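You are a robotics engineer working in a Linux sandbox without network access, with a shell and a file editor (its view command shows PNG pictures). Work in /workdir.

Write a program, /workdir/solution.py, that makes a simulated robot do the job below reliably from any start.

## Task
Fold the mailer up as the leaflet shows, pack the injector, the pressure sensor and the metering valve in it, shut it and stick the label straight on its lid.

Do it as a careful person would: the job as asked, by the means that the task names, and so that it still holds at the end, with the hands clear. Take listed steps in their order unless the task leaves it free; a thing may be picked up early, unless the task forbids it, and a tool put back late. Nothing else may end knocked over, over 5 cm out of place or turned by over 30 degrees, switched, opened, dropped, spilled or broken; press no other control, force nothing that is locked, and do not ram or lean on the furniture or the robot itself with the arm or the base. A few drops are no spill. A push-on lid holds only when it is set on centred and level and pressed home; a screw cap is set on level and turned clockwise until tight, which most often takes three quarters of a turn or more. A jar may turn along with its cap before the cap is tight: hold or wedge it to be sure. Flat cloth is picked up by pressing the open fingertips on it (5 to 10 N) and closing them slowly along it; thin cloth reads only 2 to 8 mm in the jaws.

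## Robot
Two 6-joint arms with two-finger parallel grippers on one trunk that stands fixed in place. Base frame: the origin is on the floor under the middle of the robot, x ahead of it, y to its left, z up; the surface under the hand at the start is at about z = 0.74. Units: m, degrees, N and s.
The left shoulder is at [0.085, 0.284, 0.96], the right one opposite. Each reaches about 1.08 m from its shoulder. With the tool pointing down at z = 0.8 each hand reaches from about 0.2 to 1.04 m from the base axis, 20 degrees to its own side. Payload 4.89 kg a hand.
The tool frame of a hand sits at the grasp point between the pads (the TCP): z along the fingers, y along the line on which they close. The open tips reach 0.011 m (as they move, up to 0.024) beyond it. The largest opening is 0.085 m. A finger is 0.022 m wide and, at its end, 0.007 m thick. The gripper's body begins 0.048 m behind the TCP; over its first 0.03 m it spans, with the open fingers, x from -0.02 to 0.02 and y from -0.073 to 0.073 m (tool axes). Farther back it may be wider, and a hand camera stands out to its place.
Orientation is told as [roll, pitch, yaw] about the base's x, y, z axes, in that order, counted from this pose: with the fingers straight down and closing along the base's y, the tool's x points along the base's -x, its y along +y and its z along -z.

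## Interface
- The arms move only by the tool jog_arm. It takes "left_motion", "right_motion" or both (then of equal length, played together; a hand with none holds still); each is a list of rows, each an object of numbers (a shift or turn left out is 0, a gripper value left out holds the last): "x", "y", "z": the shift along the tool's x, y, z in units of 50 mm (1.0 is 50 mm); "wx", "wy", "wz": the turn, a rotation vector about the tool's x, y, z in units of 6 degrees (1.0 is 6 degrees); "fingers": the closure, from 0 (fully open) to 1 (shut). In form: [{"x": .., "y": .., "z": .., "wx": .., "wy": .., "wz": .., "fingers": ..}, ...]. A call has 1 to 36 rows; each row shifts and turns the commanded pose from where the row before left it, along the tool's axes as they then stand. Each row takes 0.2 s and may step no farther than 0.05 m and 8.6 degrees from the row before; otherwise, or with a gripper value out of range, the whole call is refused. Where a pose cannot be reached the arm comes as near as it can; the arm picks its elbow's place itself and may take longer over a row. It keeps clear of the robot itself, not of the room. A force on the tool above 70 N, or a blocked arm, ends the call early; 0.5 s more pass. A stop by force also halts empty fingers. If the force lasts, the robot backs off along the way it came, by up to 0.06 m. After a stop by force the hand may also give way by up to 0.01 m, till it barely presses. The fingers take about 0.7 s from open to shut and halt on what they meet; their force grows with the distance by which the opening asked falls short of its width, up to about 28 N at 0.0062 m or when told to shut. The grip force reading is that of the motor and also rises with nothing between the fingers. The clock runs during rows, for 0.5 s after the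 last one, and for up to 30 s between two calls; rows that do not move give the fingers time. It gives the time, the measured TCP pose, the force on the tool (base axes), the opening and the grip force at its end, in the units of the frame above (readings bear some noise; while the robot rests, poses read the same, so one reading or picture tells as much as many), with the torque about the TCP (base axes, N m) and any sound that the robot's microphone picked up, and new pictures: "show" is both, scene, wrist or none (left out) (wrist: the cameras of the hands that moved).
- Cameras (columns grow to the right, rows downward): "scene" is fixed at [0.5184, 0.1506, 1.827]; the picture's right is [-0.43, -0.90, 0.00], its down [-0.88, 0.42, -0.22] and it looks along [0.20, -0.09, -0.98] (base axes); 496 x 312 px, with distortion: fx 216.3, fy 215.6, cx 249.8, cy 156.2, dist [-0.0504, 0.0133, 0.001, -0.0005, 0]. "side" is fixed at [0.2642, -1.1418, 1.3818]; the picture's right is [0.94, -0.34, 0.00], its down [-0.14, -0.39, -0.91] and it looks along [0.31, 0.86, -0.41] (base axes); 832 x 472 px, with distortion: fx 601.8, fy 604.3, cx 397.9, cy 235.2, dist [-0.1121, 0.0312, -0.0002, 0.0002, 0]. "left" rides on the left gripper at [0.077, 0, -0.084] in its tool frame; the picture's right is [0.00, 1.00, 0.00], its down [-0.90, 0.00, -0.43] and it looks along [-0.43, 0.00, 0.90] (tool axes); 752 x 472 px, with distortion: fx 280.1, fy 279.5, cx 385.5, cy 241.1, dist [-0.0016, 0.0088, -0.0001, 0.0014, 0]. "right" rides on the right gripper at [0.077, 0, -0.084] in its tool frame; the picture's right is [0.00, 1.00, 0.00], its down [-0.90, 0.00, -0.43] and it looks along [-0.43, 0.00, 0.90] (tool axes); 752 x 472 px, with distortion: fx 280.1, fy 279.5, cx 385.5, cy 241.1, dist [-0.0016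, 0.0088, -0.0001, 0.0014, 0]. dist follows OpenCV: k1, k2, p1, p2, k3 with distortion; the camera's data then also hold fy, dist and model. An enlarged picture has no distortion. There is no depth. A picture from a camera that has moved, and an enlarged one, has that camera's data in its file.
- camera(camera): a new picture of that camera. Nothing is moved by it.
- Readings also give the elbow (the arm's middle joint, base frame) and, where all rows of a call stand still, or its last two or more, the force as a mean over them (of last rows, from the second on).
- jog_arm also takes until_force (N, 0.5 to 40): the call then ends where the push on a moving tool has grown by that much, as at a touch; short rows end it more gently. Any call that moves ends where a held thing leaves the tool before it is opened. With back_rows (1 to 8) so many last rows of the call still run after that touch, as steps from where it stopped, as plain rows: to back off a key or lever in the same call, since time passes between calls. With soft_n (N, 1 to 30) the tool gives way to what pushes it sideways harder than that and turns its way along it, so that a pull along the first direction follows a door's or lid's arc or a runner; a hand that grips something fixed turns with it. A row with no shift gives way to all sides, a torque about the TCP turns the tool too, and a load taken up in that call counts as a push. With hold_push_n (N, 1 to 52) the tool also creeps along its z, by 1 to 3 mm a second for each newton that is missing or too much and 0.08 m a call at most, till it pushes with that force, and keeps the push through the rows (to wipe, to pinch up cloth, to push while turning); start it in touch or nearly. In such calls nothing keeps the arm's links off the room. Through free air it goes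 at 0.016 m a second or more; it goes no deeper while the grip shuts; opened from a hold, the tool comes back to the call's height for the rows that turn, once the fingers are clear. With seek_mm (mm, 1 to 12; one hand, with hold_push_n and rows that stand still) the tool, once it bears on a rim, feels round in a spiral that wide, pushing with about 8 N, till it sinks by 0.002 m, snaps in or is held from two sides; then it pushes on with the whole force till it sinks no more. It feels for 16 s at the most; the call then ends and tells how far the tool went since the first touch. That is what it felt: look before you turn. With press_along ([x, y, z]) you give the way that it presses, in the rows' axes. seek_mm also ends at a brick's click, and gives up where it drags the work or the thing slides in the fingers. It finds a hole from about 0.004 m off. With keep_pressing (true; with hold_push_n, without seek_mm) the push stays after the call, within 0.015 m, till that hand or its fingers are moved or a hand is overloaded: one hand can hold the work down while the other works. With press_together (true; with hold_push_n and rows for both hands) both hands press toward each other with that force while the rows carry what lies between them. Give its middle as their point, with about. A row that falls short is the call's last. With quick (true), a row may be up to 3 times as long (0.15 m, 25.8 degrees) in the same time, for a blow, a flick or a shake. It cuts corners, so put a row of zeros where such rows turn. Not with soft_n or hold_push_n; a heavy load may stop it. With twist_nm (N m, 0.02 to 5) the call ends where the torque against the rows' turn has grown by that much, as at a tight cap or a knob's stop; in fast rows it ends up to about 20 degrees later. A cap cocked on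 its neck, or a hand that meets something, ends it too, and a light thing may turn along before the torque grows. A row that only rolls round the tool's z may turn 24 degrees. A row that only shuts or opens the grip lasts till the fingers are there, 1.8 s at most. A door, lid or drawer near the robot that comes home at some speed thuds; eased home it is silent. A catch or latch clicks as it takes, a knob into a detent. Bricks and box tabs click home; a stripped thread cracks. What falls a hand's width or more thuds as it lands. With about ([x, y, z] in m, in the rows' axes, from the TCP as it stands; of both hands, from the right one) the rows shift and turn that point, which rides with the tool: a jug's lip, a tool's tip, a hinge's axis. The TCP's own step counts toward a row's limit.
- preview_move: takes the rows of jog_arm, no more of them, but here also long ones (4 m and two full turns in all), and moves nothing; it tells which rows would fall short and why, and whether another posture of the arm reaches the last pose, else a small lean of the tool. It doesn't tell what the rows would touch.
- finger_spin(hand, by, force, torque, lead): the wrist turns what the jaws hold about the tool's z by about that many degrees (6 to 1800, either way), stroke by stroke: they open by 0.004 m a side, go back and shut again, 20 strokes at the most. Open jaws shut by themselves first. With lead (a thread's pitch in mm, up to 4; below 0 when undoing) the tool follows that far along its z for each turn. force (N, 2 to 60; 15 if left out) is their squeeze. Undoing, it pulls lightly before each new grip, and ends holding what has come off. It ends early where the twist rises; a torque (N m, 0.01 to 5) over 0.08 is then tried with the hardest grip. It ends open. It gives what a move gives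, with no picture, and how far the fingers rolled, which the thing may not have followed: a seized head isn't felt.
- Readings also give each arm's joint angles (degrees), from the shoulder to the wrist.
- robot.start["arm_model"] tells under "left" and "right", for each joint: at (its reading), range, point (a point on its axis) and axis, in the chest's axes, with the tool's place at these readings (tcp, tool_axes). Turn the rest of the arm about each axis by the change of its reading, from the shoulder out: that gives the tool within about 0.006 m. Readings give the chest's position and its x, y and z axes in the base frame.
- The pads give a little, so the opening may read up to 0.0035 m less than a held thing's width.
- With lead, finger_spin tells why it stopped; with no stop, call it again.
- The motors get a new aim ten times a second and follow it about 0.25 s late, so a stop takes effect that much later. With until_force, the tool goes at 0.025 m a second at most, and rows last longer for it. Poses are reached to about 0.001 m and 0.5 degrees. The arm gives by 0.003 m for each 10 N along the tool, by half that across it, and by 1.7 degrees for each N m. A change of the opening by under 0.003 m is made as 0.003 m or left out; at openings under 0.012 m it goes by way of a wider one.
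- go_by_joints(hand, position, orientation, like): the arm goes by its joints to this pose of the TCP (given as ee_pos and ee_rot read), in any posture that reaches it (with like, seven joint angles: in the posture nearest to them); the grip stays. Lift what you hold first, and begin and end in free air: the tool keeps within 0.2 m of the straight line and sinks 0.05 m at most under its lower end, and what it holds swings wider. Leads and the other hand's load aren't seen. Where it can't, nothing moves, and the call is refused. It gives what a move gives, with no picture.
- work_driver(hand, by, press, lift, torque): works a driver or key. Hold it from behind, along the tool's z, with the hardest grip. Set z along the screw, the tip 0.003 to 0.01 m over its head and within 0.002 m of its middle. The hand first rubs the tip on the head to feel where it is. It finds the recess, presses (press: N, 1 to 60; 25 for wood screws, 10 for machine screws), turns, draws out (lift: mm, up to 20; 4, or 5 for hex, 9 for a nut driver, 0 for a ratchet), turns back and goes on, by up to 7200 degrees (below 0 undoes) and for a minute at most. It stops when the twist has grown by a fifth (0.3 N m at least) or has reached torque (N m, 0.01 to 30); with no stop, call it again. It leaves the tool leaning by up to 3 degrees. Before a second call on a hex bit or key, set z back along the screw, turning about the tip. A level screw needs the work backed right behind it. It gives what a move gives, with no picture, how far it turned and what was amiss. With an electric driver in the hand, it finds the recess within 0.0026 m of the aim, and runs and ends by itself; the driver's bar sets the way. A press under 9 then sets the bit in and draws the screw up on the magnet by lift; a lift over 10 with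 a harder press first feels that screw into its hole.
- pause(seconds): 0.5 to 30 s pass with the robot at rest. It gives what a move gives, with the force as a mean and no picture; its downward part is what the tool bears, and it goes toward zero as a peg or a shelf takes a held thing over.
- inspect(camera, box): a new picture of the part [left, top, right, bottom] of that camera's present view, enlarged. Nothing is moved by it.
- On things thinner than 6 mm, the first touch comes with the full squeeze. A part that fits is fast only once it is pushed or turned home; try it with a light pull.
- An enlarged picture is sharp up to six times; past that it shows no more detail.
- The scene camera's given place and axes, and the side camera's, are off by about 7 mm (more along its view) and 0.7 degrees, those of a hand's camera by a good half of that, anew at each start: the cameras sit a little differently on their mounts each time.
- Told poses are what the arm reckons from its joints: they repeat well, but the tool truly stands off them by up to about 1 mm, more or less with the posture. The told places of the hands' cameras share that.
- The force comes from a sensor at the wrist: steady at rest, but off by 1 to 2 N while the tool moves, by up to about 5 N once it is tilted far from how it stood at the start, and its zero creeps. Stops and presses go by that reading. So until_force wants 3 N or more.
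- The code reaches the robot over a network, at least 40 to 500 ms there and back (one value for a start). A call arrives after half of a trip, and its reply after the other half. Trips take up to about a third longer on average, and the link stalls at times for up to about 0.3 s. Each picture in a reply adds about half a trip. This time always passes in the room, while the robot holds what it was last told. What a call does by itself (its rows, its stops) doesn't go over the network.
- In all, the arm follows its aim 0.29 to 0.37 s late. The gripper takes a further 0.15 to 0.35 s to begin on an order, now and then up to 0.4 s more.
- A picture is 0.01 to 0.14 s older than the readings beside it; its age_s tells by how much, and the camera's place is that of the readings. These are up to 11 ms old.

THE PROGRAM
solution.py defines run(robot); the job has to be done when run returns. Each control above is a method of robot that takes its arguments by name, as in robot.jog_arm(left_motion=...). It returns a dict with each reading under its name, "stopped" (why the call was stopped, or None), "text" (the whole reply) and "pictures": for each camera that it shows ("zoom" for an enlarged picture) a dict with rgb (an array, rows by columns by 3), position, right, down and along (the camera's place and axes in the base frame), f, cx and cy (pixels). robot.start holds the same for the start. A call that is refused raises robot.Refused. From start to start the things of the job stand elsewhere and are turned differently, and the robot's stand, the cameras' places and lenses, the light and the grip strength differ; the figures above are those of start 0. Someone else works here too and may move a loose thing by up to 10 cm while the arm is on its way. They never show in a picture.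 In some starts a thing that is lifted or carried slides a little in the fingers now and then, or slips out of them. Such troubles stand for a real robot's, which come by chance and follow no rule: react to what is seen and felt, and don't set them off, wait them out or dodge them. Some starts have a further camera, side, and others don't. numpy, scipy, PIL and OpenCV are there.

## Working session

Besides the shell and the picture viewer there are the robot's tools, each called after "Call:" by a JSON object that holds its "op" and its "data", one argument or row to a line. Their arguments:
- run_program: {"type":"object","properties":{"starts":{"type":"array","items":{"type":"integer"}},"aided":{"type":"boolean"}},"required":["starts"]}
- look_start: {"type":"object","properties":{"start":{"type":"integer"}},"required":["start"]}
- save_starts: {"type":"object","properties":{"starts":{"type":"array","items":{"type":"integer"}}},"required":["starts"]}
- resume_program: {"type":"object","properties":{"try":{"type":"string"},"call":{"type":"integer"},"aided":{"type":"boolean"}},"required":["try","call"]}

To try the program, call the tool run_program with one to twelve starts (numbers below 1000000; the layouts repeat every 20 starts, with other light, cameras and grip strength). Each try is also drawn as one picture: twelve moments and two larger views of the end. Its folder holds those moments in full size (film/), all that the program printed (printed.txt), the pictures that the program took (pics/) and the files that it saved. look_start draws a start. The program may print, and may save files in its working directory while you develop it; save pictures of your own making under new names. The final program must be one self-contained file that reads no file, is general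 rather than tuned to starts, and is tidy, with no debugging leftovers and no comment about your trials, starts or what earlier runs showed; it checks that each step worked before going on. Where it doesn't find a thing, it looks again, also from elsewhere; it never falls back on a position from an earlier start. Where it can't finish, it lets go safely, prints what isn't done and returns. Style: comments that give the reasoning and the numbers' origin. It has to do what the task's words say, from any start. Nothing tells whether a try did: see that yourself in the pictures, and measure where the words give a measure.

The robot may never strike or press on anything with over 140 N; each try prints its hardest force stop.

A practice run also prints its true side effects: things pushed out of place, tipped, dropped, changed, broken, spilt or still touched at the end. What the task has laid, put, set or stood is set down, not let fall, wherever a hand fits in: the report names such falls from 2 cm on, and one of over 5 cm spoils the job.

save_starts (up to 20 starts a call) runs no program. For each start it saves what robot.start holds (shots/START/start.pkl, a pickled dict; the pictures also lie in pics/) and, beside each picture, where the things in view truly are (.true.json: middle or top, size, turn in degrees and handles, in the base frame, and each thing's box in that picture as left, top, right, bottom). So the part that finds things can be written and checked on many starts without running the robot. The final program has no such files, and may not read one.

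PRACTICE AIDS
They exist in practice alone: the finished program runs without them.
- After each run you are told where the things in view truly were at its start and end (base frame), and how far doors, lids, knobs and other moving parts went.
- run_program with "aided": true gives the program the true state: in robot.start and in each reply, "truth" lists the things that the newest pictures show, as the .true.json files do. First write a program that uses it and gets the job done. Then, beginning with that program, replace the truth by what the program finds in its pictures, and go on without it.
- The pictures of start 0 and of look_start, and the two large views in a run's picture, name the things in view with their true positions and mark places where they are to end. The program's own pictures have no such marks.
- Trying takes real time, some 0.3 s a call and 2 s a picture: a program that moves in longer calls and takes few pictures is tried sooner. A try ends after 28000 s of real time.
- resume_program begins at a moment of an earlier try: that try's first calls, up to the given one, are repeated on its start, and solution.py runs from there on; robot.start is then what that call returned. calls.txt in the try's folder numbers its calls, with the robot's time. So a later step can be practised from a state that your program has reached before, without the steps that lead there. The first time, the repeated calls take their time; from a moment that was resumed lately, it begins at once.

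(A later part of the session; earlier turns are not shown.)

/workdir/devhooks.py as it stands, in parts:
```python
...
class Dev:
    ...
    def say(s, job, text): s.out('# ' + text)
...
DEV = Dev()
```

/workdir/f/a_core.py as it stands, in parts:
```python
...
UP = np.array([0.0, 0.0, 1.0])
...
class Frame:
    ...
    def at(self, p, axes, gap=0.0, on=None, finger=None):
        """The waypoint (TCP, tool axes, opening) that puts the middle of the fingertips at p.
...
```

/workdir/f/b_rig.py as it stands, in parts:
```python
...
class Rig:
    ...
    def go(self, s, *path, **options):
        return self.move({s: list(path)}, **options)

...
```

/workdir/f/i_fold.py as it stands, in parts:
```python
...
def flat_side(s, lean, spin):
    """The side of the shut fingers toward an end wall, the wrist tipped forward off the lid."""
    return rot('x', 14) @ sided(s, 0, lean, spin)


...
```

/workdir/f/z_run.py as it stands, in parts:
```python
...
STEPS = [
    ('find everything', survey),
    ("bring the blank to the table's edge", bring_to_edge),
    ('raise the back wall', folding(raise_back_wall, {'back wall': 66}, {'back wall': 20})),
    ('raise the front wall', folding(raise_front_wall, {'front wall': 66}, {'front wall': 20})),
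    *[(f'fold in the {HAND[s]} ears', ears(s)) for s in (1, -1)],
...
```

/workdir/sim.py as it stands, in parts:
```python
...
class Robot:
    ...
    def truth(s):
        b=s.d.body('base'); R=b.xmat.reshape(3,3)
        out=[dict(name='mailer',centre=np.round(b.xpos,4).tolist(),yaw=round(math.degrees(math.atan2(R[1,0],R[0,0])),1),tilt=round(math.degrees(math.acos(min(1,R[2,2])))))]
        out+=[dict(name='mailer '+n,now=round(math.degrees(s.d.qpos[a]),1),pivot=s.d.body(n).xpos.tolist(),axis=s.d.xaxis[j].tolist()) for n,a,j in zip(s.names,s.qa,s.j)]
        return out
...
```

Call:
{"op": "run_program", "data": {
  "starts": [140,241,342,444,545,647,750,854,957,1059]
}}

```text
start 140: the program ran to its end; ended at 629 s after 329 calls; force stops 0; side effects: none; picture: runs/063_start140/film.png
truly, at the start (base frame, m): mailer middle [0.696, -0.059, 0.741], turned -68.0 degrees; injector middle [0.6, 0.353, 0.75], turned -89.0 degrees; mailer inside top [0.699, -0.057, 0.743], turned -68.0 degrees; pressure sensor middle [0.658, 0.332, 0.752], turned -83.0 degrees; metering valve middle [0.841, 0.285, 0.751], turned 125.0 degrees; label middle [0.64, -0.403, 0.816], turned -81.0 degrees; label feeder middle [0.692, -0.395, 0.777], turned -81.0 degrees; mailer right front ear middle [0.673, -0.199, 0.741], turned to -0.0 degrees (shut 90.0, open 0.0); mailer right inner wall middle [0.767, -0.234, 0.741], turned to 0.0 degrees (shut 90.0, open 0.0); mailer right wall top middle [0.756, -0.207, 0.741], turned to 0.0 degrees (shut 90.0, open 0.0); mailer right outer wall middle [0.745, -0.179, 0.741], turned to -0.0 degrees (shut 90.0, open 0.0); mailer right back ear middle [0.81, -0.143, 0.741], turned to 0.0 degrees (shut 90.0, open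 0.0); mailer front wall middle [0.626, -0.087, 0.741], turned to 0.0 degrees (shut 90.0, open 0.0); mailer right lid wing middle [0.876, -0.105, 0.741], turned to 0.0 degrees (shut 90.0, open 0.0); mailer back wall middle [0.766, -0.03, 0.741], turned to -0.0 degrees (shut 90.0, open 0.0); mailer left inner wall middle [0.624, 0.116, 0.741], turned to 0.0 degrees (shut 90.0, open 0.0)
truly, at the end (base frame, m): mailer middle [0.56, 0.002, 0.741], turned -90.0 degrees; injector middle [0.545, 0.01, 0.753], turned 91.0 degrees; mailer inside top [0.564, 0.002, 0.743], turned -90.0 degrees; pressure sensor middle [0.58, 0.05, 0.755], turned 89.0 degrees; metering valve middle [0.582, -0.041, 0.754], turned 87.0 degrees; label middle [0.561, -0.019, 0.794], turned -92.0 degrees; mailer lid middle [0.561, 0.002, 0.792], turned to 91.5 degrees (shut 90.0, open 0.0); mailer right wall top middle [0.561, -0.098, 0.794], turned to 93.4 degrees (shut 90.0, open 0.0); mailer back wall middle [0.609, 0.002, 0.768], turned to 91.3 degrees (shut 90.0, open 0.0); mailer right lid wing middle [0.562, -0.089, 0.773], turned to 92.0 degrees (shut 90.0, open 0.0); mailer left wall top middle [0.56, 0.102, 0.794], turned to 93.4 degrees (shut 90.0, open 0.0); mailer right inner wall middle [0.561, -0.095, 0.768], turned to 85.8 degrees (shut 90.0, open 0.0); mailer right back ear middle [0.588, -0.098, 0.766], turned to 89.4 degrees (shut 90.0, open 0.0); mailer right outer wall middle [0.561, -0.102, 0.768], turned to 89.5 degrees (shut 90.0, open 0.0); mailer tuck flap middle [0.514, 0.002, 0.767], turned to 88.0 degrees (shut 90.0, open 0.0); mailer front wall middle [0.511, 0.002, 0.768], turned to 89.2 degrees (shut 90.0, open 0.0)
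truly, parts that move: mailer right front ear turns from 90 (shut) to 0 (open) degrees: -0 at the start, -8.9 to 170.9 on the way, 89.4 at the end; mailer right inner wall turns from 90 (shut) to 0 (open) degrees: 0 at the start, 0 to 109.8 on the way, 85.8 at the end; mailer right wall top turns from 90 (shut) to 0 (open) degrees: 0 at the start, -0.1 to 94.1 on the way, 93.4 at the end; mailer right outer wall turns from 90 (shut) to 0 (open) degrees: -0 at the start, -0 to 103.4 on the way, 89.5 at the end; mailer right back ear turns from 90 (shut) to 0 (open) degrees: 0 at the start, -1.1 to 172 on the way, 89.4 at the end; mailer front wall turns from 90 (shut) to 0 (open) degrees: 0 at the start, -0.1 to 139.9 on the way, 89.2 at the end; mailer right lid wing turns from 90 (shut) to 0 (open) degrees: 0 at the start, 0 to 172 on the way, 92 at the end; mailer back wall turns from 90 (shut) to 0 (open) degrees: -0 at the start, -0.1 to 136.5 on the way, 91.3 at the end
Done.

start 241: the program ran to its end; ended at 699 s after 361 calls; force stops 0; side effects: none; picture: runs/063_start241/film.png
truly, at the start (base frame, m): mailer middle [0.742, -0.08, 0.741], turned 108.0 degrees; injector middle [0.574, 0.266, 0.75], turned -98.0 degrees; mailer inside top [0.738, -0.081, 0.743], turned 108.0 degrees; pressure sensor middle [0.671, 0.196, 0.752], turned -80.0 degrees; metering valve middle [0.78, 0.262, 0.751], turned -55.0 degrees; label middle [0.67, -0.344, 0.816], turned -114.0 degrees; label feeder middle [0.718, -0.365, 0.777], turned -114.0 degrees; mailer left lid wing middle [0.633, -0.232, 0.741], turned to 0.0 degrees (shut 90.0, open 0.0); mailer left back ear middle [0.709, -0.218, 0.741], turned to 0.0 degrees (shut 90.0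, open 0.0); mailer left inner wall middle [0.8, -0.26, 0.741], turned to 0.0 degrees (shut 90.0, open 0.0); mailer left wall top middle [0.791, -0.232, 0.741], turned to -0.0 degrees (shut 90.0, open 0.0); mailer left outer wall middle [0.782, -0.204, 0.741], turned to -0.0 degrees (shut 90.0, open 0.0); mailer right inner wall middle [0.684, 0.1, 0.741], turned to 0.0 degrees (shut 90.0, open 0.0); mailer lid middle [0.6, -0.126, 0.741], turned to -0.0 degrees (shut 90.0, open 0.0); mailer right wall top middle [0.693, 0.072, 0.741], turned to 0.0 degrees (shut 90.0, open 0.0); mailer tuck flap middle [0.533, -0.147, 0.741], turned to -0.0 degrees (shut 90.0, open 0.0)
truly, at the end (base frame, m): mailer middle [0.561, 0.016, 0.741], turned -90.0 degrees; injector middle [0.549, 0.022, 0.753], turned 91.0 degrees; mailer inside top [0.565, 0.016, 0.743], turned -90.0 degrees; pressure sensor middle [0.582, 0.065, 0.755], turned 91.0 degrees; metering valve middle [0.582, -0.035, 0.754], turned 90.0 degrees; label middle [0.561, -0.003, 0.794], turned -90.0 degrees; mailer lid middle [0.562, 0.016, 0.792], turned to 91.5 degrees (shut 90.0, open 0.0); mailer right wall top middle [0.561, -0.084, 0.795], turned to 79.2 degrees (shut 90.0, open 0.0); mailer back wall middle [0.61, 0.016, 0.768], turned to 91.3 degrees (shut 90.0, open 0.0); mailer right lid wing middle [0.562, -0.077, 0.773], turned to 89.3 degrees (shut 90.0, open 0.0); mailer left wall top middle [0.562, 0.116, 0.794], turned to 93.2 degrees (shut 90.0, open 0.0); mailer right inner wall middle [0.561, -0.081, 0.77], turned to 99.9 degrees (shut 90.0, open 0.0); mailer right back ear middle [0.589, -0.084, 0.766], turned to 89.4 degrees (shut 90.0, open 0.0); mailer tuck flap middle [0.515, 0.016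, 0.767], turned to 88.0 degrees (shut 90.0, open 0.0); mailer right outer wall middle [0.561, -0.088, 0.768], turned to 89.6 degrees (shut 90.0, open 0.0); mailer front wall middle [0.512, 0.016, 0.768], turned to 89.2 degrees (shut 90.0, open 0.0)
truly, parts that move: mailer left lid wing turns from 90 (shut) to 0 (open) degrees: 0 at the start, -0.8 to 172 on the way, 90.7 at the end; mailer left back ear turns from 90 (shut) to 0 (open) degrees: 0 at the start, -4.2 to 171.8 on the way, 89.4 at the end; mailer left inner wall turns from 90 (shut) to 0 (open) degrees: 0 at the start, 0 to 109 on the way, 86 at the end; mailer left wall top turns from 90 (shut) to 0 (open) degrees: -0 at the start, -0.1 to 95.3 on the way, 93.2 at the end; mailer left outer wall turns from 90 (shut) to 0 (open) degrees: -0 at the start, -0 to 102.5 on the way, 89.5 at the end; mailer right inner wall turns from 90 (shut) to 0 (open) degrees: 0 at the start, 0 to 110.1 on the way, 99.9 at the end; mailer lid turns from 90 (shut) to 0 (open) degrees: -0 at the start, -64 to 91.5 on the way, 91.5 at the end; mailer right wall top turns from 90 (shut) to 0 (open) degrees: 0 at the start, -0.1 to 80.2 on the way, 79.2 at the end
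Done.

start 342: the program ran to its end; ended at 615 s after 312 calls; force stops 0; side effects: none; picture: runs/063_start342/film.png
truly, at the start (base frame, m): mailer middle [0.631, -0.063, 0.741], turned -127.0 degrees; injector middle [0.581, 0.357, 0.75], turned -78.0 degrees; mailer inside top [0.634, -0.066, 0.743], turned -127.0 degrees; pressure sensor middle [0.812, 0.304, 0.752], turned -105.0 degrees; metering valve middle [0.538, 0.199, 0.751], turned 110.0 degrees; label middle [0.734, -0.348, 0.816], turned -104.0 degrees; mailer right back ear middle [0.616, -0.205, 0.741], turned to 0.0 degrees (shut 90.0, open 0.0); mailer right outer wall middle [0.552, -0.167, 0.741], turned to -0.0 degrees (shut 90.0, open 0.0); mailer right wall top middle [0.534, -0.191, 0.741], turned to 0.0 degrees (shut 90.0, open 0.0); mailer right inner wall middle [0.516, -0.214, 0.741], turned to 0.0 degrees (shut 90.0, open 0.0); mailer right lid wing middle [0.683, -0.243, 0.741], turned to 0.0 degrees (shut 90.0, open 0.0); mailer right front ear middle [0.498, -0.115, 0.741], turned to -0.0 degrees (shut 90.0, open 0.0); mailer back wall middle [0.691, -0.109, 0.741], turned to -0.0 degrees (shut 90.0, open 0.0); mailer left front ear middle [0.645, 0.078, 0.741], turned to -0.0 degrees (shut 90.0, open 0.0); mailer left inner wall middle [0.745, 0.087, 0.741], turned to 0.0 degrees (shut 90.0, open 0.0); mailer lid middle [0.75, -0.154, 0.741], turned to -0.0 degrees (shut 90.0, open 0.0)
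truly, at the end (base frame, m): mailer middle [0.56, -0.055, 0.741], turned -90.0 degrees; injector middle [0.547, -0.046, 0.753], turned 91.0 degrees; mailer inside top [0.564, -0.055, 0.743], turned -90.0 degrees; pressure sensor middle [0.588, 0.002, 0.755], turned 104.0 degrees; metering valve middle [0.582, -0.099, 0.754], turned 84.0 degrees; label middle [0.559, -0.077, 0.794], turned -91.0 degrees; mailer lid middle [0.561, -0.055, 0.792], turned to 91.5 degrees (shut 90.0, open 0.0); mailer right wall top middle [0.56, -0.155, 0.794], turned to 93.5 degrees (shut 90.0, open 0.0); mailer back wall middle [0.609, -0.055, 0.768], turned to 91.3 degrees (shut 90.0, open 0.0); mailer right lid wing middle [0.561, -0.146, 0.773], turned to 92.5 degrees (shut 90.0, open 0.0); mailer left wall top middle [0.56, 0.046, 0.794], turned to 93.2 degrees (shut 90.0, open 0.0); mailer right inner wall middle [0.56, -0.151, 0.768], turned to 85.7 degrees (shut 90.0, open 0.0); mailer right back ear middle [0.588, -0.155, 0.766], turned to 89.4 degrees (shut 90.0, open 0.0); mailer right outer wall middle [0.56, -0.158, 0.768], turned to 89.5 degrees (shut 90.0, open 0.0); mailer tuck flap middle [0.514, -0.055, 0.767], turned to 88.0 degrees (shut 90.0, open 0.0); mailer front wall middle [0.511, -0.055, 0.768], turned to 89.1 degrees (shut 90.0, open 0.0)
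truly, parts that move: mailer right back ear turns from 90 (shut) to 0 (open) degrees: 0 at the start, -1 to 172 on the way, 89.4 at the end; mailer right outer wall turns from 90 (shut) to 0 (open) degrees: -0 at the start, -0 to 102.8 on the way, 89.5 at the end; mailer right wall top turns from 90 (shut) to 0 (open) degrees: 0 at the start, -0.2 to 94.1 on the way, 93.5 at the end; mailer right inner wall turns from 90 (shut) to 0 (open) degrees: 0 at the start, 0 to 109.5 on the way, 85.7 at the end; mailer right lid wing turns from 90 (shut) to 0 (open) degrees: 0 at the start, 0 to 172 on the way, 92.5 at the end; mailer right front ear turns from 90 (shut) to 0 (open) degrees: -0 at the start, -10.7 to 171.8 on the way, 89.4 at the end; mailer back wall turns from 90 (shut) to 0 (open) degrees: -0 at the start, -0.2 to 137.2 on the way, 91.3 at the end; mailer left front ear turns from 90 (shut) to 0 (open) degrees: -0 at the start, -10.8 to 171.9 on the way, 89.4 at the end
Done.

start 444: the program ran to its end; ended at 700 s after 328 calls; force stops 0; side effects: none; picture: runs/063_start444/film.png
truly, at the start (base frame, m): mailer middle [0.727, -0.049, 0.741], turned 39.0 degrees; injector middle [0.609, 0.351, 0.75], turned -82.0 degrees; mailer inside top [0.724, -0.046, 0.743], turned 39.0 degrees; pressure sensor middle [0.71, 0.345, 0.752], turned -57.0 degrees; metering valve middle [0.763, 0.199, 0.751], turned -158.0 degrees; label middle [0.736, -0.366, 0.816], turned -80.0 degrees; mailer left inner wall middle [0.58, -0.168, 0.741], turned to 0.0 degrees (shut 90.0, open 0.0); mailer right lid wing middle [0.72, 0.137, 0.741], turned to 0.0 degrees (shut 90.0, open 0.0); mailer left wall top middle [0.602, -0.149, 0.741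], turned to -0.0 degrees (shut 90.0, open 0.0); mailer tuck flap middle [0.589, 0.122, 0.741], turned to -0.0 degrees (shut 90.0, open 0.0); mailer left outer wall middle [0.626, -0.131, 0.741], turned to -0.0 degrees (shut 90.0, open 0.0); mailer left back ear middle [0.586, -0.067, 0.741], turned to 0.0 degrees (shut 90.0, open 0.0); mailer left front ear middle [0.679, -0.183, 0.741], turned to -0.0 degrees (shut 90.0, open 0.0); mailer lid middle [0.633, 0.067, 0.741], turned to -0.0 degrees (shut 90.0, open 0.0); mailer left lid wing middle [0.547, -0.002, 0.741], turned to 0.0 degrees (shut 90.0, open 0.0); mailer right back ear middle [0.775, 0.084, 0.741], turned to 0.0 degrees (shut 90.0, open 0.0)
truly, at the end (base frame, m): mailer middle [0.561, -0.058, 0.741], turned -88.0 degrees; injector middle [0.546, -0.049, 0.753], turned 93.0 degrees; mailer inside top [0.565, -0.058, 0.743], turned -88.0 degrees; pressure sensor middle [0.58, -0.009, 0.755], turned 90.0 degrees; metering valve middle [0.584, -0.102, 0.754], turned 88.0 degrees; label middle [0.562, -0.08, 0.794], turned -89.0 degrees; mailer lid middle [0.562, -0.058, 0.792], turned to 91.5 degrees (shut 90.0, open 0.0); mailer right wall top middle [0.565, -0.158, 0.794], turned to 93.6 degrees (shut 90.0, open 0.0); mailer back wall middle [0.61, -0.056, 0.768], turned to 91.3 degrees (shut 90.0, open 0.0); mailer right lid wing middle [0.565, -0.149, 0.773], turned to 92.3 degrees (shut 90.0, open 0.0); mailer left wall top middle [0.558, 0.042, 0.794], turned to 93.2 degrees (shut 90.0, open 0.0); mailer right back ear middle [0.592, -0.157, 0.766], turned to 89.4 degrees (shut 90.0, open 0.0); mailer right inner wall middle [0.564, -0.154, 0.768], turned to 85.6 degrees (shut 90.0, open 0.0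); mailer right outer wall middle [0.565, -0.161, 0.768], turned to 89.5 degrees (shut 90.0, open 0.0); mailer tuck flap middle [0.515, -0.059, 0.767], turned to 88.0 degrees (shut 90.0, open 0.0); mailer front wall middle [0.512, -0.059, 0.768], turned to 89.2 degrees (shut 90.0, open 0.0)
truly, parts that move: mailer left inner wall turns from 90 (shut) to 0 (open) degrees: 0 at the start, 0 to 108.8 on the way, 86 at the end; mailer right lid wing turns from 90 (shut) to 0 (open) degrees: 0 at the start, 0 to 172 on the way, 92.3 at the end; mailer left wall top turns from 90 (shut) to 0 (open) degrees: -0 at the start, -0.1 to 96.4 on the way, 93.2 at the end; mailer tuck flap turns from 90 (shut) to 0 (open) degrees: -0 at the start, -0 to 125.7 on the way, 88 at the end; mailer left outer wall turns from 90 (shut) to 0 (open) degrees: -0 at the start, -0 to 102.6 on the way, 89.5 at the end; mailer left back ear turns from 90 (shut) to 0 (open) degrees: 0 at the start, -4.2 to 172 on the way, 89.4 at the end; mailer left front ear turns from 90 (shut) to 0 (open) degrees: -0 at the start, -9.1 to 172 on the way, 89.4 at the end; mailer lid turns from 90 (shut) to 0 (open) degrees: -0 at the start, -64.2 to 91.5 on the way, 91.5 at the end
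Done.

start 545: the program ran to its end; ended at 796 s after 369 calls; force stops 0; side effects: none; picture: runs/063_start545/film.png
truly, at the start (base frame, m): mailer middle [0.689, -0.063, 0.741], turned 173.0 degrees; injector middle [0.571, 0.244, 0.75], turned -115.0 degrees; mailer inside top [0.689, -0.067, 0.743], turned 173.0 degrees; pressure sensor middle [0.728, 0.224, 0.752], turned -123.0 degrees; metering valve middle [0.842, 0.051, 0.751], turned 0.0 degrees; label middle [0.838, -0.481, 0.816], turned -83.0 degrees; mailer right lid wing middle [0.56, -0.197, 0.741], turned to 0.0 degrees (shut 90.0, open 0.0); mailer right back ear middle [0.56, -0.121, 0.741], turned to 0.0 degrees (shut 90.0, open 0.0); mailer tuck flap middle [0.661, -0.281, 0.741], turned to -0.0 degrees (shut 90.0, open 0.0); mailer lid middle [0.67, -0.211, 0.741], turned to -0.0 degrees (shut 90.0, open 0.0); mailer right front ear middle [0.579, 0.026, 0.741], turned to -0.0 degrees (shut 90.0, open 0.0); mailer right wall top middle [0.531, -0.042, 0.741], turned to -0.0 degrees (shut 90.0, open 0.0); mailer back wall middle [0.68, -0.138, 0.741], turned to -0.0 degrees (shut 90.0, open 0.0); mailer right inner wall middle [0.502, -0.039, 0.741], turned to -0.0 degrees (shut 90.0, open 0.0); mailer right outer wall middle [0.56, -0.046, 0.741], turned to -0.0 degrees (shut 90.0, open 0.0); mailer front wall middle [0.699, 0.012, 0.741], turned to 0.0 degrees (shut 90.0, open 0.0)
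truly, at the end (base frame, m): mailer middle [0.558, -0.056, 0.741], turned -93.0 degrees; injector middle [0.541, -0.05, 0.753], turned 88.0 degrees; mailer inside top [0.562, -0.056, 0.743], turned -93.0 degrees; pressure sensor middle [0.579, -0.006, 0.755], turned 87.0 degrees; metering valve middle [0.575, -0.105, 0.754], turned 83.0 degrees; label middle [0.557, -0.077, 0.794], turned -94.0 degrees; mailer lid middle [0.558, -0.056, 0.792], turned to 91.5 degrees (shut 90.0, open 0.0); mailer right wall top middle [0.553, -0.156, 0.794], turned to 93.2 degrees (shut 90.0, open 0.0); mailer back wall middle [0.606, -0.059, 0.768], turned to 91.3 degrees (shut 90.0, open 0.0); mailer right lid wing middle [0.554, -0.146, 0.773], turned to 98.2 degrees (shut 90.0, open 0.0); mailer left wall top middle [0.563, 0.044, 0.794], turned to 93.0 degrees (shut 90.0, open 0.0); mailer right inner wall middle [0.553, -0.153, 0.768], turned to 86.0 degrees (shut 90.0, open 0.0); mailer right back ear middle [0.58, -0.158, 0.766], turned to 89.4 degrees (shut 90.0, open 0.0); mailer tuck flap middle [0.511, -0.054, 0.767], turned to 88.0 degrees (shut 90.0, open 0.0); mailer front wall middle [0.508, -0.054, 0.768], turned to 89.2 degrees (shut 90.0, open 0.0); mailer right outer wall middle [0.552, -0.16, 0.768], turned to 89.5 degrees (shut 90.0, open 0.0)
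truly, parts that move: mailer right lid wing turns from 90 (shut) to 0 (open) degrees: 0 at the start, 0 to 172 on the way, 98.2 at the end; mailer right back ear turns from 90 (shut) to 0 (open) degrees: 0 at the start, -0.9 to 172 on the way, 89.4 at the end; mailer tuck flap turns from 90 (shut) to 0 (open) degrees: -0 at the start, -0 to 126.1 on the way, 88 at the end; mailer lid turns from 90 (shut) to 0 (open) degrees: -0 at the start, -64.3 to 91.5 on the way, 91.5 at the end; mailer right front ear turns from 90 (shut) to 0 (open) degrees: -0 at the start, -8.5 to 172 on the way, 89.4 at the end; mailer right wall top turns from 90 (shut) to 0 (open) degrees: -0 at the start, -0.1 to 94.1 on the way, 93.2 at the end; mailer back wall turns from 90 (shut) to 0 (open) degrees: -0 at the start, -0.1 to 137.4 on the way, 91.3 at the end; mailer right inner wall turns from 90 (shut) to 0 (open) degrees: -0 at the start, -0 to 110 on the way, 86 at the end
Done.

start 647: the program ran to its end; ended at 715 s after 306 calls; force stops 0; side effects: none; picture: runs/063_start647/film.png
truly, at the start (base frame, m): mailer middle [0.647, 0.069, 0.741], turned -89.0 degrees; injector middle [0.57, 0.45, 0.75], turned -101.0 degrees; mailer inside top [0.651, 0.069, 0.743], turned -89.0 degrees; pressure sensor middle [0.668, 0.471, 0.752], turned -114.0 degrees; metering valve middle [0.704, 0.317, 0.751], turned -140.0 degrees; label middle [0.827, -0.267, 0.816], turned -93.0 degrees; mailer right wall top middle [0.65, -0.091, 0.741], turned to 0.0 degrees (shut 90.0, open 0.0); mailer right outer wall middle [0.65, -0.061, 0.741], turned to -0.0 degrees (shut 90.0, open 0.0); mailer right inner wall middle [0.651, -0.12, 0.741], turned to 0.0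 degrees (shut 90.0, open 0.0); mailer right front ear middle [0.576, -0.054, 0.741], turned to -0.0 degrees (shut 90.0, open 0.0); mailer right back ear middle [0.724, -0.051, 0.741], turned to 0.0 degrees (shut 90.0, open 0.0); mailer right lid wing middle [0.799, -0.039, 0.741], turned to 0.0 degrees (shut 90.0, open 0.0); mailer front wall middle [0.572, 0.067, 0.741], turned to 0.0 degrees (shut 90.0, open 0.0); mailer back wall middle [0.723, 0.07, 0.741], turned to -0.0 degrees (shut 90.0, open 0.0); mailer left inner wall middle [0.644, 0.258, 0.741], turned to 0.0 degrees (shut 90.0, open 0.0); mailer left wall top middle [0.644, 0.229, 0.741], turned to -0.0 degrees (shut 90.0, open 0.0)
truly, at the end (base frame, m): mailer middle [0.559, -0.044, 0.741], turned -90.0 degrees; injector middle [0.542, -0.04, 0.753], turned 92.0 degrees; mailer inside top [0.563, -0.044, 0.743], turned -90.0 degrees; pressure sensor middle [0.577, 0.008, 0.755], turned 89.0 degrees; metering valve middle [0.58, -0.088, 0.754], turned 87.0 degrees; label middle [0.56, -0.065, 0.794], turned -91.0 degrees; mailer lid middle [0.56, -0.044, 0.792], turned to 91.5 degrees (shut 90.0, open 0.0); mailer right wall top middle [0.559, -0.144, 0.794], turned to 93.2 degrees (shut 90.0, open 0.0); mailer back wall middle [0.608, -0.044, 0.768], turned to 91.3 degrees (shut 90.0, open 0.0); mailer right lid wing middle [0.56, -0.135, 0.773], turned to 93.0 degrees (shut 90.0, open 0.0); mailer left wall top middle [0.559, 0.056, 0.794], turned to 93.0 degrees (shut 90.0, open 0.0); mailer right inner wall middle [0.559, -0.141, 0.768], turned to 86.0 degrees (shut 90.0, open 0.0); mailer right back ear middle [0.587, -0.144, 0.766], turned to 89.4 degrees (shut 90.0, open 0.0); mailer tuck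 flap middle [0.513, -0.044, 0.767], turned to 88.0 degrees (shut 90.0, open 0.0); mailer right outer wall middle [0.559, -0.148, 0.768], turned to 89.5 degrees (shut 90.0, open 0.0); mailer front wall middle [0.51, -0.044, 0.768], turned to 89.1 degrees (shut 90.0, open 0.0)
truly, parts that move: mailer right wall top turns from 90 (shut) to 0 (open) degrees: 0 at the start, -0.1 to 94.2 on the way, 93.2 at the end; mailer right outer wall turns from 90 (shut) to 0 (open) degrees: -0 at the start, -0 to 102.3 on the way, 89.5 at the end; mailer right inner wall turns from 90 (shut) to 0 (open) degrees: 0 at the start, 0 to 109.7 on the way, 86 at the end; mailer right front ear turns from 90 (shut) to 0 (open) degrees: -0 at the start, -6.6 to 172 on the way, 89.4 at the end; mailer right back ear turns from 90 (shut) to 0 (open) degrees: 0 at the start, -1.1 to 172 on the way, 89.4 at the end; mailer right lid wing turns from 90 (shut) to 0 (open) degrees: 0 at the start, 0 to 172 on the way, 93 at the end; mailer front wall turns from 90 (shut) to 0 (open) degrees: 0 at the start, -0.2 to 138.6 on the way, 89.1 at the end; mailer back wall turns from 90 (shut) to 0 (open) degrees: -0 at the start, -0.2 to 136 on the way, 91.3 at the end
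Done.

start 750: the program ran to its end; ended at 638 s after 319 calls; force stops 0; side effects: none; picture: runs/063_start750/film.png
truly, at the start (base frame, m): mailer middle [0.668, 0.059, 0.742], turned -91.0 degrees; injector middle [0.629, 0.309, 0.751], turned -85.0 degrees; mailer inside top [0.672, 0.059, 0.743], turned -91.0 degrees; pressure sensor middle [0.876, 0.312, 0.752], turned -126.0 degrees; metering valve middle [0.76, 0.317, 0.751], turned -41.0 degrees; label middle [0.813, -0.259, 0.816], turned -67.0 degrees; mailer right wall top middle [0.664, -0.101, 0.742], turned to -0.0 degrees (shut 90.0, open 0.0); mailer right inner wall middle [0.663, -0.13, 0.742], turned to -0.0 degrees (shut 90.0, open 0.0); mailer right outer wall middle [0.665, -0.071, 0.742], turned to 0.0 degrees (shut 90.0, open 0.0); mailer right front ear middle [0.591, -0.06, 0.741], turned to 0.0 degrees (shut 90.0, open 0.0); mailer right back ear middle [0.739, -0.064, 0.742], turned to -0.0 degrees (shut 90.0, open 0.0); mailer front wall middle [0.593, 0.061, 0.742], turned to 0.0 degrees (shut 90.0, open 0.0); mailer right lid wing middle [0.815, -0.056, 0.742], turned to -0.0 degrees (shut 90.0, open 0.0); mailer back wall middle [0.744, 0.057, 0.742], turned to -0.0 degrees (shut 90.0, open 0.0); label feeder middle [0.862, -0.239, 0.777], turned -67.0 degrees; mailer left inner wall middle [0.673, 0.248, 0.741], turned to 0.0 degrees (shut 90.0, open 0.0)
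truly, at the end (base frame, m): mailer middle [0.61, -0.007, 0.741], turned -90.0 degrees; injector middle [0.594, 0.003, 0.753], turned 90.0 degrees; mailer inside top [0.614, -0.007, 0.743], turned -90.0 degrees; pressure sensor middle [0.627, 0.05, 0.755], turned 90.0 degrees; metering valve middle [0.632, -0.056, 0.754], turned 90.0 degrees; label middle [0.609, -0.029, 0.794], turned -90.0 degrees; mailer lid middle [0.61, -0.007, 0.792], turned to 91.5 degrees (shut 90.0, open 0.0); mailer right wall top middle [0.61, -0.108, 0.794], turned to 93.7 degrees (shut 90.0, open 0.0); mailer back wall middle [0.658, -0.007, 0.768], turned to 91.3 degrees (shut 90.0, open 0.0); mailer right lid wing middle [0.611, -0.098, 0.773], turned to 92.8 degrees (shut 90.0, open 0.0); mailer left wall top middle [0.609, 0.093, 0.794], turned to 93.3 degrees (shut 90.0, open 0.0); mailer right inner wall middle [0.61, -0.104, 0.768], turned to 85.5 degrees (shut 90.0, open 0.0); mailer right back ear middle [0.637, -0.107, 0.766], turned to 89.4 degrees (shut 90.0, open 0.0); mailer right outer wall middle [0.61, -0.111, 0.768], turned to 89.5 degrees (shut 90.0, open 0.0); mailer tuck flap middle [0.563, -0.007, 0.767], turned to 88.0 degrees (shut 90.0, open 0.0); mailer front wall middle [0.56, -0.007, 0.768], turned to 89.2 degrees (shut 90.0, open 0.0)
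truly, parts that move: mailer right wall top turns from 90 (shut) to 0 (open) degrees: -0 at the start, -0.1 to 98.3 on the way, 93.7 at the end; mailer right inner wall turns from 90 (shut) to 0 (open) degrees: -0 at the start, -0 to 108.5 on the way, 85.5 at the end; mailer right outer wall turns from 90 (shut) to 0 (open) degrees: 0 at the start, 0 to 102.9 on the way, 89.5 at the end; mailer right front ear turns from 90 (shut) to 0 (open) degrees: 0 at the start, -9.3 to 172 on the way, 89.4 at the end; mailer right back ear turns from 90 (shut) to 0 (open) degrees: -0 at the start, -1 to 171.7 on the way, 89.4 at the end; mailer front wall turns from 90 (shut) to 0 (open) degrees: 0 at the start, -0.2 to 139.9 on the way, 89.2 at the end; mailer right lid wing turns from 90 (shut) to 0 (open) degrees: -0 at the start, -0 to 172 on the way, 92.8 at the end; mailer back wall turns from 90 (shut) to 0 (open) degrees: -0 at the start, -0.3 to 136.8 on the way, 91.3 at the end
Done.

start 854: the program ran to its end; ended at 651 s after 331 calls; force stops 0; side effects: none; picture: runs/063_start854/film.png
truly, at the start (base frame, m): mailer middle [0.715, -0.007, 0.741], turned -85.0 degrees; injector middle [0.649, 0.325, 0.75], turned -84.0 degrees; mailer inside top [0.719, -0.007, 0.743], turned -85.0 degrees; pressure sensor middle [0.802, 0.307, 0.752], turned -74.0 degrees; metering valve middle [0.89, 0.216, 0.751], turned -115.0 degrees; label middle [0.722, -0.403, 0.816], turned -114.0 degrees; mailer left inner wall middle [0.7, 0.181, 0.741], turned to 0.0 degrees (shut 90.0, open 0.0); mailer left wall top middle [0.702, 0.152, 0.741], turned to -0.0 degrees (shut 90.0, open 0.0); mailer left front ear middle [0.631, 0.107, 0.741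], turned to -0.0 degrees (shut 90.0, open 0.0); mailer right front ear middle [0.651, -0.134, 0.741], turned to -0.0 degrees (shut 90.0, open 0.0); mailer left outer wall middle [0.704, 0.122, 0.741], turned to -0.0 degrees (shut 90.0, open 0.0); mailer front wall middle [0.64, -0.013, 0.741], turned to 0.0 degrees (shut 90.0, open 0.0); mailer right outer wall middle [0.725, -0.137, 0.741], turned to -0.0 degrees (shut 90.0, open 0.0); mailer right wall top middle [0.728, -0.167, 0.741], turned to 0.0 degrees (shut 90.0, open 0.0); mailer left back ear middle [0.779, 0.119, 0.741], turned to 0.0 degrees (shut 90.0, open 0.0); mailer right inner wall middle [0.73, -0.195, 0.741], turned to 0.0 degrees (shut 90.0, open 0.0)
truly, at the end (base frame, m): mailer middle [0.658, 0.003, 0.741], turned -89.0 degrees; injector middle [0.643, 0.015, 0.753], turned 91.0 degrees; mailer inside top [0.662, 0.003, 0.743], turned -89.0 degrees; pressure sensor middle [0.68, 0.055, 0.755], turned 89.0 degrees; metering valve middle [0.68, -0.042, 0.754], turned 88.0 degrees; label middle [0.661, -0.018, 0.794], turned -90.0 degrees; mailer lid middle [0.659, 0.003, 0.792], turned to 91.5 degrees (shut 90.0, open 0.0); mailer right wall top middle [0.66, -0.097, 0.794], turned to 93.2 degrees (shut 90.0, open 0.0); mailer back wall middle [0.707, 0.004, 0.768], turned to 91.3 degrees (shut 90.0, open 0.0); mailer right lid wing middle [0.661, -0.089, 0.773], turned to 90.5 degrees (shut 90.0, open 0.0); mailer left wall top middle [0.656, 0.103, 0.794], turned to 92.4 degrees (shut 90.0, open 0.0); mailer right inner wall middle [0.66, -0.094, 0.768], turned to 86.0 degrees (shut 90.0, open 0.0); mailer right back ear middle [0.687, -0.097, 0.766], turned to 89.4 degrees (shut 90.0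, open 0.0); mailer tuck flap middle [0.612, 0.002, 0.767], turned to 88.0 degrees (shut 90.0, open 0.0); mailer front wall middle [0.609, 0.002, 0.768], turned to 89.2 degrees (shut 90.0, open 0.0); mailer right outer wall middle [0.66, -0.101, 0.768], turned to 89.5 degrees (shut 90.0, open 0.0)
truly, parts that move: mailer left inner wall turns from 90 (shut) to 0 (open) degrees: 0 at the start, 0 to 109.2 on the way, 86.9 at the end; mailer left wall top turns from 90 (shut) to 0 (open) degrees: -0 at the start, -0.1 to 94.9 on the way, 92.4 at the end; mailer left front ear turns from 90 (shut) to 0 (open) degrees: -0 at the start, -7.3 to 172 on the way, 89.4 at the end; mailer right front ear turns from 90 (shut) to 0 (open) degrees: -0 at the start, -7.3 to 172 on the way, 89.4 at the end; mailer left outer wall turns from 90 (shut) to 0 (open) degrees: -0 at the start, -0 to 102.2 on the way, 89.5 at the end; mailer front wall turns from 90 (shut) to 0 (open) degrees: 0 at the start, -0.2 to 138.8 on the way, 89.2 at the end; mailer right outer wall turns from 90 (shut) to 0 (open) degrees: -0 at the start, -0 to 102.5 on the way, 89.5 at the end; mailer right wall top turns from 90 (shut) to 0 (open) degrees: 0 at the start, -0.1 to 94.1 on the way, 93.2 at the end
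Done.

start 957: the program ran to its end; ended at 705 s after 306 calls; force stops 0; side effects: none; picture: runs/063_start957/film.png
truly, at the start (base frame, m): mailer middle [0.639, -0.056, 0.741], turned -97.0 degrees; injector middle [0.765, 0.185, 0.75], turned -59.0 degrees; mailer inside top [0.643, -0.057, 0.743], turned -97.0 degrees; pressure sensor middle [0.816, 0.325, 0.752], turned -98.0 degrees; metering valve middle [0.799, 0.412, 0.751], turned 101.0 degrees; label middle [0.783, -0.378, 0.816], turned -83.0 degrees; mailer right front ear middle [0.55, -0.167, 0.741], turned to -0.0 degrees (shut 90.0, open 0.0); mailer right wall top middle [0.619, -0.215, 0.741], turned to 0.0 degrees (shut 90.0, open 0.0); mailer right outer wall middle [0.623, -0.185, 0.741], turned to -0.0 degrees (shut 90.0, open 0.0); mailer right inner wall middle [0.615, -0.244, 0.741], turned to 0.0 degrees (shut 90.0, open 0.0); mailer left inner wall middle [0.663, 0.131, 0.741], turned to 0.0 degrees (shut 90.0, open 0.0); mailer right back ear middle [0.697, -0.186, 0.741], turned to 0.0 degrees (shut 90.0, open 0.0); mailer left wall top middle [0.659, 0.102, 0.741], turned to -0.0 degrees (shut 90.0, open 0.0); mailer left front ear middle [0.581, 0.073, 0.741], turned to -0.0 degrees (shut 90.0, open 0.0); mailer front wall middle [0.564, -0.047, 0.741], turned to -0.0 degrees (shut 90.0, open 0.0); mailer left outer wall middle [0.656, 0.073, 0.741], turned to -0.0 degrees (shut 90.0, open 0.0)
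truly, at the end (base frame, m): mailer middle [0.611, -0.057, 0.741], turned -90.0 degrees; injector middle [0.595, -0.051, 0.753], turned 91.0 degrees; mailer inside top [0.615, -0.057, 0.743], turned -90.0 degrees; pressure sensor middle [0.629, -0.006, 0.755], turned 89.0 degrees; metering valve middle [0.632, -0.102, 0.754], turned 86.0 degrees; label middle [0.611, -0.078, 0.794], turned -90.0 degrees; mailer lid middle [0.611, -0.057, 0.792], turned to 91.5 degrees (shut 90.0, open 0.0); mailer right wall top middle [0.612, -0.157, 0.794], turned to 93.7 degrees (shut 90.0, open 0.0); mailer back wall middle [0.659, -0.056, 0.768], turned to 91.3 degrees (shut 90.0, open 0.0); mailer right lid wing middle [0.613, -0.148, 0.773], turned to 91.5 degrees (shut 90.0, open 0.0); mailer left wall top middle [0.61, 0.043, 0.794], turned to 92.8 degrees (shut 90.0, open 0.0); mailer right inner wall middle [0.612, -0.153, 0.768], turned to 85.5 degrees (shut 90.0, open 0.0); mailer right back ear middle [0.639, -0.157, 0.766], turned to 89.4 degrees (shut 90.0, open 0.0); mailer tuck flap middle [0.565, -0.057, 0.767], turned to 88.0 degrees (shut 90.0, open 0.0); mailer front wall middle [0.562, -0.057, 0.768], turned to 89.2 degrees (shut 90.0, open 0.0); mailer right outer wall middle [0.612, -0.16, 0.768], turned to 89.5 degrees (shut 90.0, open 0.0)
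truly, parts that move: mailer right front ear turns from 90 (shut) to 0 (open) degrees: -0 at the start, -9.4 to 172 on the way, 89.4 at the end; mailer right wall top turns from 90 (shut) to 0 (open) degrees: 0 at the start, -0.1 to 97.9 on the way, 93.7 at the end; mailer right outer wall turns from 90 (shut) to 0 (open) degrees: -0 at the start, -0 to 102.4 on the way, 89.5 at the end; mailer right inner wall turns from 90 (shut) to 0 (open) degrees: 0 at the start, 0 to 108.5 on the way, 85.5 at the end; mailer left inner wall turns from 90 (shut) to 0 (open) degrees: 0 at the start, 0 to 109 on the way, 86.4 at the end; mailer right back ear turns from 90 (shut) to 0 (open) degrees: 0 at the start, -1.1 to 172 on the way, 89.4 at the end; mailer left wall top turns from 90 (shut) to 0 (open) degrees: -0 at the start, -0.1 to 95.1 on the way, 92.8 at the end; mailer left front ear turns from 90 (shut) to 0 (open) degrees: -0 at the start, -9.5 to 172 on the way, 89.4 at the end
Done.

start 1059: the program ran to its end; ended at 674 s after 335 calls; force stops 0; side effects: none; picture: runs/063_start1059/film.png
truly, at the start (base frame, m): mailer middle [0.783, -0.128, 0.741], turned 18.0 degrees; injector middle [0.666, 0.23, 0.75], turned -113.0 degrees; mailer inside top [0.782, -0.124, 0.743], turned 18.0 degrees; pressure sensor middle [0.861, 0.262, 0.752], turned -58.0 degrees; metering valve middle [0.821, 0.158, 0.751], turned -120.0 degrees; label middle [0.84, -0.367, 0.816], turned -85.0 degrees; mailer tuck flap middle [0.714, 0.081, 0.741], turned to -0.0 degrees (shut 90.0, open 0.0); mailer left inner wall middle [0.603, -0.187, 0.741], turned to 0.0 degrees (shut 90.0, open 0.0); mailer left wall top middle [0.631, -0.178, 0.741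], turned to -0.0 degrees (shut 90.0, open 0.0); mailer left lid wing middle [0.631, -0.02, 0.741], turned to 0.0 degrees (shut 90.0, open 0.0); mailer left outer wall middle [0.659, -0.169, 0.741], turned to -0.0 degrees (shut 90.0, open 0.0); mailer lid middle [0.736, 0.014, 0.741], turned to -0.0 degrees (shut 90.0, open 0.0); mailer left front ear middle [0.691, -0.236, 0.741], turned to -0.0 degrees (shut 90.0, open 0.0); mailer left back ear middle [0.645, -0.096, 0.741], turned to 0.0 degrees (shut 90.0, open 0.0); mailer right lid wing middle [0.842, 0.049, 0.741], turned to 0.0 degrees (shut 90.0, open 0.0); mailer back wall middle [0.759, -0.056, 0.741], turned to -0.0 degrees (shut 90.0, open 0.0)
truly, at the end (base frame, m): mailer middle [0.609, -0.059, 0.741], turned -89.0 degrees; injector middle [0.594, -0.054, 0.753], turned 91.0 degrees; mailer inside top [0.613, -0.059, 0.743], turned -89.0 degrees; pressure sensor middle [0.633, -0.011, 0.755], turned 89.0 degrees; metering valve middle [0.63, -0.108, 0.754], turned 85.0 degrees; label middle [0.609, -0.079, 0.794], turned -90.0 degrees; mailer lid middle [0.609, -0.059, 0.792], turned to 91.5 degrees (shut 90.0, open 0.0); mailer right wall top middle [0.61, -0.159, 0.794], turned to 93.0 degrees (shut 90.0, open 0.0); mailer back wall middle [0.657, -0.058, 0.768], turned to 91.3 degrees (shut 90.0, open 0.0); mailer right lid wing middle [0.611, -0.151, 0.773], turned to 90.7 degrees (shut 90.0, open 0.0); mailer left wall top middle [0.608, 0.041, 0.794], turned to 93.1 degrees (shut 90.0, open 0.0); mailer right inner wall middle [0.61, -0.155, 0.768], turned to 86.2 degrees (shut 90.0, open 0.0); mailer right back ear middle [0.637, -0.159, 0.766], turned to 89.4 degrees (shut 90.0, open 0.0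); mailer tuck flap middle [0.562, -0.059, 0.767], turned to 88.0 degrees (shut 90.0, open 0.0); mailer front wall middle [0.559, -0.059, 0.768], turned to 89.2 degrees (shut 90.0, open 0.0); mailer right outer wall middle [0.61, -0.162, 0.768], turned to 89.5 degrees (shut 90.0, open 0.0)
truly, parts that move: mailer tuck flap turns from 90 (shut) to 0 (open) degrees: -0 at the start, -0 to 123.1 on the way, 88 at the end; mailer left inner wall turns from 90 (shut) to 0 (open) degrees: 0 at the start, 0 to 109 on the way, 86.1 at the end; mailer left wall top turns from 90 (shut) to 0 (open) degrees: -0 at the start, -0.1 to 95.7 on the way, 93.1 at the end; mailer left lid wing turns from 90 (shut) to 0 (open) degrees: 0 at the start, -1.4 to 172 on the way, 88.8 at the end; mailer left outer wall turns from 90 (shut) to 0 (open) degrees: -0 at the start, -0 to 102.9 on the way, 89.5 at the end; mailer lid turns from 90 (shut) to 0 (open) degrees: -0 at the start, -64.4 to 91.5 on the way, 91.5 at the end; mailer left front ear turns from 90 (shut) to 0 (open) degrees: -0 at the start, -8.9 to 172 on the way, 89.4 at the end; mailer left back ear turns from 90 (shut) to 0 (open) degrees: 0 at the start, -4.5 to 172 on the way, 89.4 at the end
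Done.
```

```bash
cd /workdir && ls runs/063_start241 runs/063_start241/pics | head -20; grep -n -i "click" runs/063_start241/calls.txt | cut -c1-260; sed -n 175,200p runs/063_start241/calls.txt | cut -c1-250
```

```text
runs/063_start241:
calls.txt
film
film.png
pics
printed.txt
solution.py

runs/063_start241/pics:
000_left.json
000_left.png
000_right.json
000_right.png
000_scene.json
000_scene.png
000_side.json
000_side.png
002_right.json
002_right.png
003_left.json
175 322.2 s jog_arm
176 325.8 s jog_arm
177 327.5 s jog_arm
178 327.6 s camera
179 333.3 s jog_arm
180 334.9 s jog_arm
181 336.0 s jog_arm
182 338.5 s jog_arm
183 341.4 s jog_arm
184 342.6 s jog_arm
185 343.8 s jog_arm
186 344.7 s jog_arm
187 347.1 s jog_arm
188 349.7 s jog_arm
189 351.6 s jog_arm
190 353.0 s jog_arm
191 354.0 s jog_arm
192 355.7 s jog_arm
193 357.3 s jog_arm
194 358.6 s jog_arm
195 360.1 s jog_arm
196 361.5 s jog_arm
197 365.3 s jog_arm
198 365.4 s camera
199 365.5 s camera
200 369.6 s jog_arm
```

View /workdir/runs/063_start241/film.png

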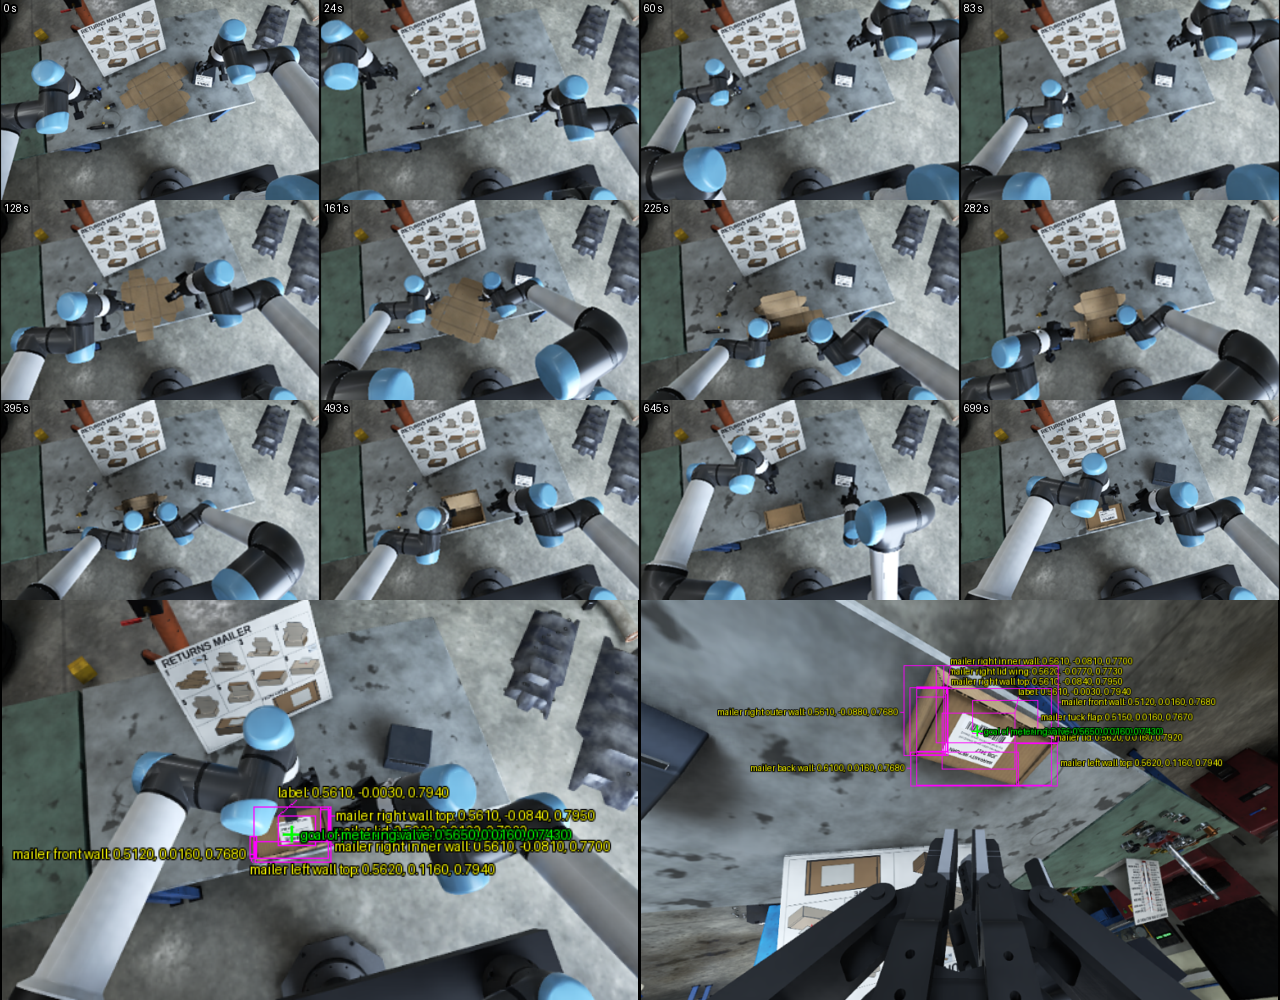

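```bash
cd /workdir && sed -n 135,180p runs/063_start241/calls.txt | awk '{printf "%s:%s%s ", $1, $2, ($4=="camera"?"C":"")}'; echo; grep -E "^[0-9]+ (brace|roll_over|latch|release|look|take_hold|roll_in|press|pin)" runs/061_start24/log.txt | sed -n '/^14[0-9]/,/^17[0-5]/p' | awk '{printf "%s:%s:%s ", $1,$2,$3}'
```

```text
135:247.9C 136:248.0C 137:250.7 138:252.0 139:253.8 140:254.8 141:254.8C 142:259.6 143:260.9 144:265.9 145:267.3 146:270.0 147:270.1C 148:275.1 149:277.8 150:279.6 151:279.7C 152:281.9 153:283.2 154:285.9 155:286.0C 156:286.2C 157:288.8 158:290.1 159:291.9 160:293.8 161:293.9C 162:298.9 163:301.7 164:303.4 165:303.5C 166:306.5 167:307.9 168:309.4 169:310.8 170:313.5 171:313.6C 172:313.8C 173:317.0 174:319.4 175:322.2 176:325.8 177:327.5 178:327.6C 179:333.3 180:334.9 
140:look+6:t247 143:brace+10:t251 144:brace+11:t253 145:brace+14:t256 146:look+6:t257 148:roll_over+11:t262 149:roll_over+13:t264 150:roll_over+14:t265 151:roll_in+13:t267 152:latch+8:t270 153:latch+12:t271 154:latch+12:t272 155:latch+12:t273 156:latch+12:t274 157:latch+12:t275 158:latch+12:t276 159:latch+17:t278 160:latch+19:t281 161:latch+21:t282 162:latch+22:t285 163:latch+24:t288 164:latch+25:t289 165:release+2:t290 166:release+2:t292 167:release+2:t293 168:look+6:t297 171:pin+4:t302 
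```

```bash
cd /workdir && cat > probe.py <<'E'

def seat_tab(job):
    job.mailer = dict(x=0, y=0, yaw=0)
    m = DEV.truth['mailer']; job.mailer.update(x=m['centre'][0] * 1000, y=m['centre'][1] * 1000, yaw=m['yaw'])
    b, rig, s = job.box, job.rig, 1
    def press(u, v, depth, lean=0, comp=0.0):
        top = lambda z: b.at((s * u, v + comp * max(0, 56 - z), z), flat_side(s, lean, -90 * s), on=UP)
        DEV.say(job, f'press {u} {v} {depth} {lean} {comp}')
        rig.go(s, top(72))
        rig.go(s, top(56), top(56 - depth), step=8)
        rig.go(s, top(56), top(75))
    for d in (18, 21, 24, 27, 29):
        press(98, 0, d)
STEPS[:] = [('probe', seat_tab)]
E
python3 build.py extra=probe.py
```

```text
1731 lines
```

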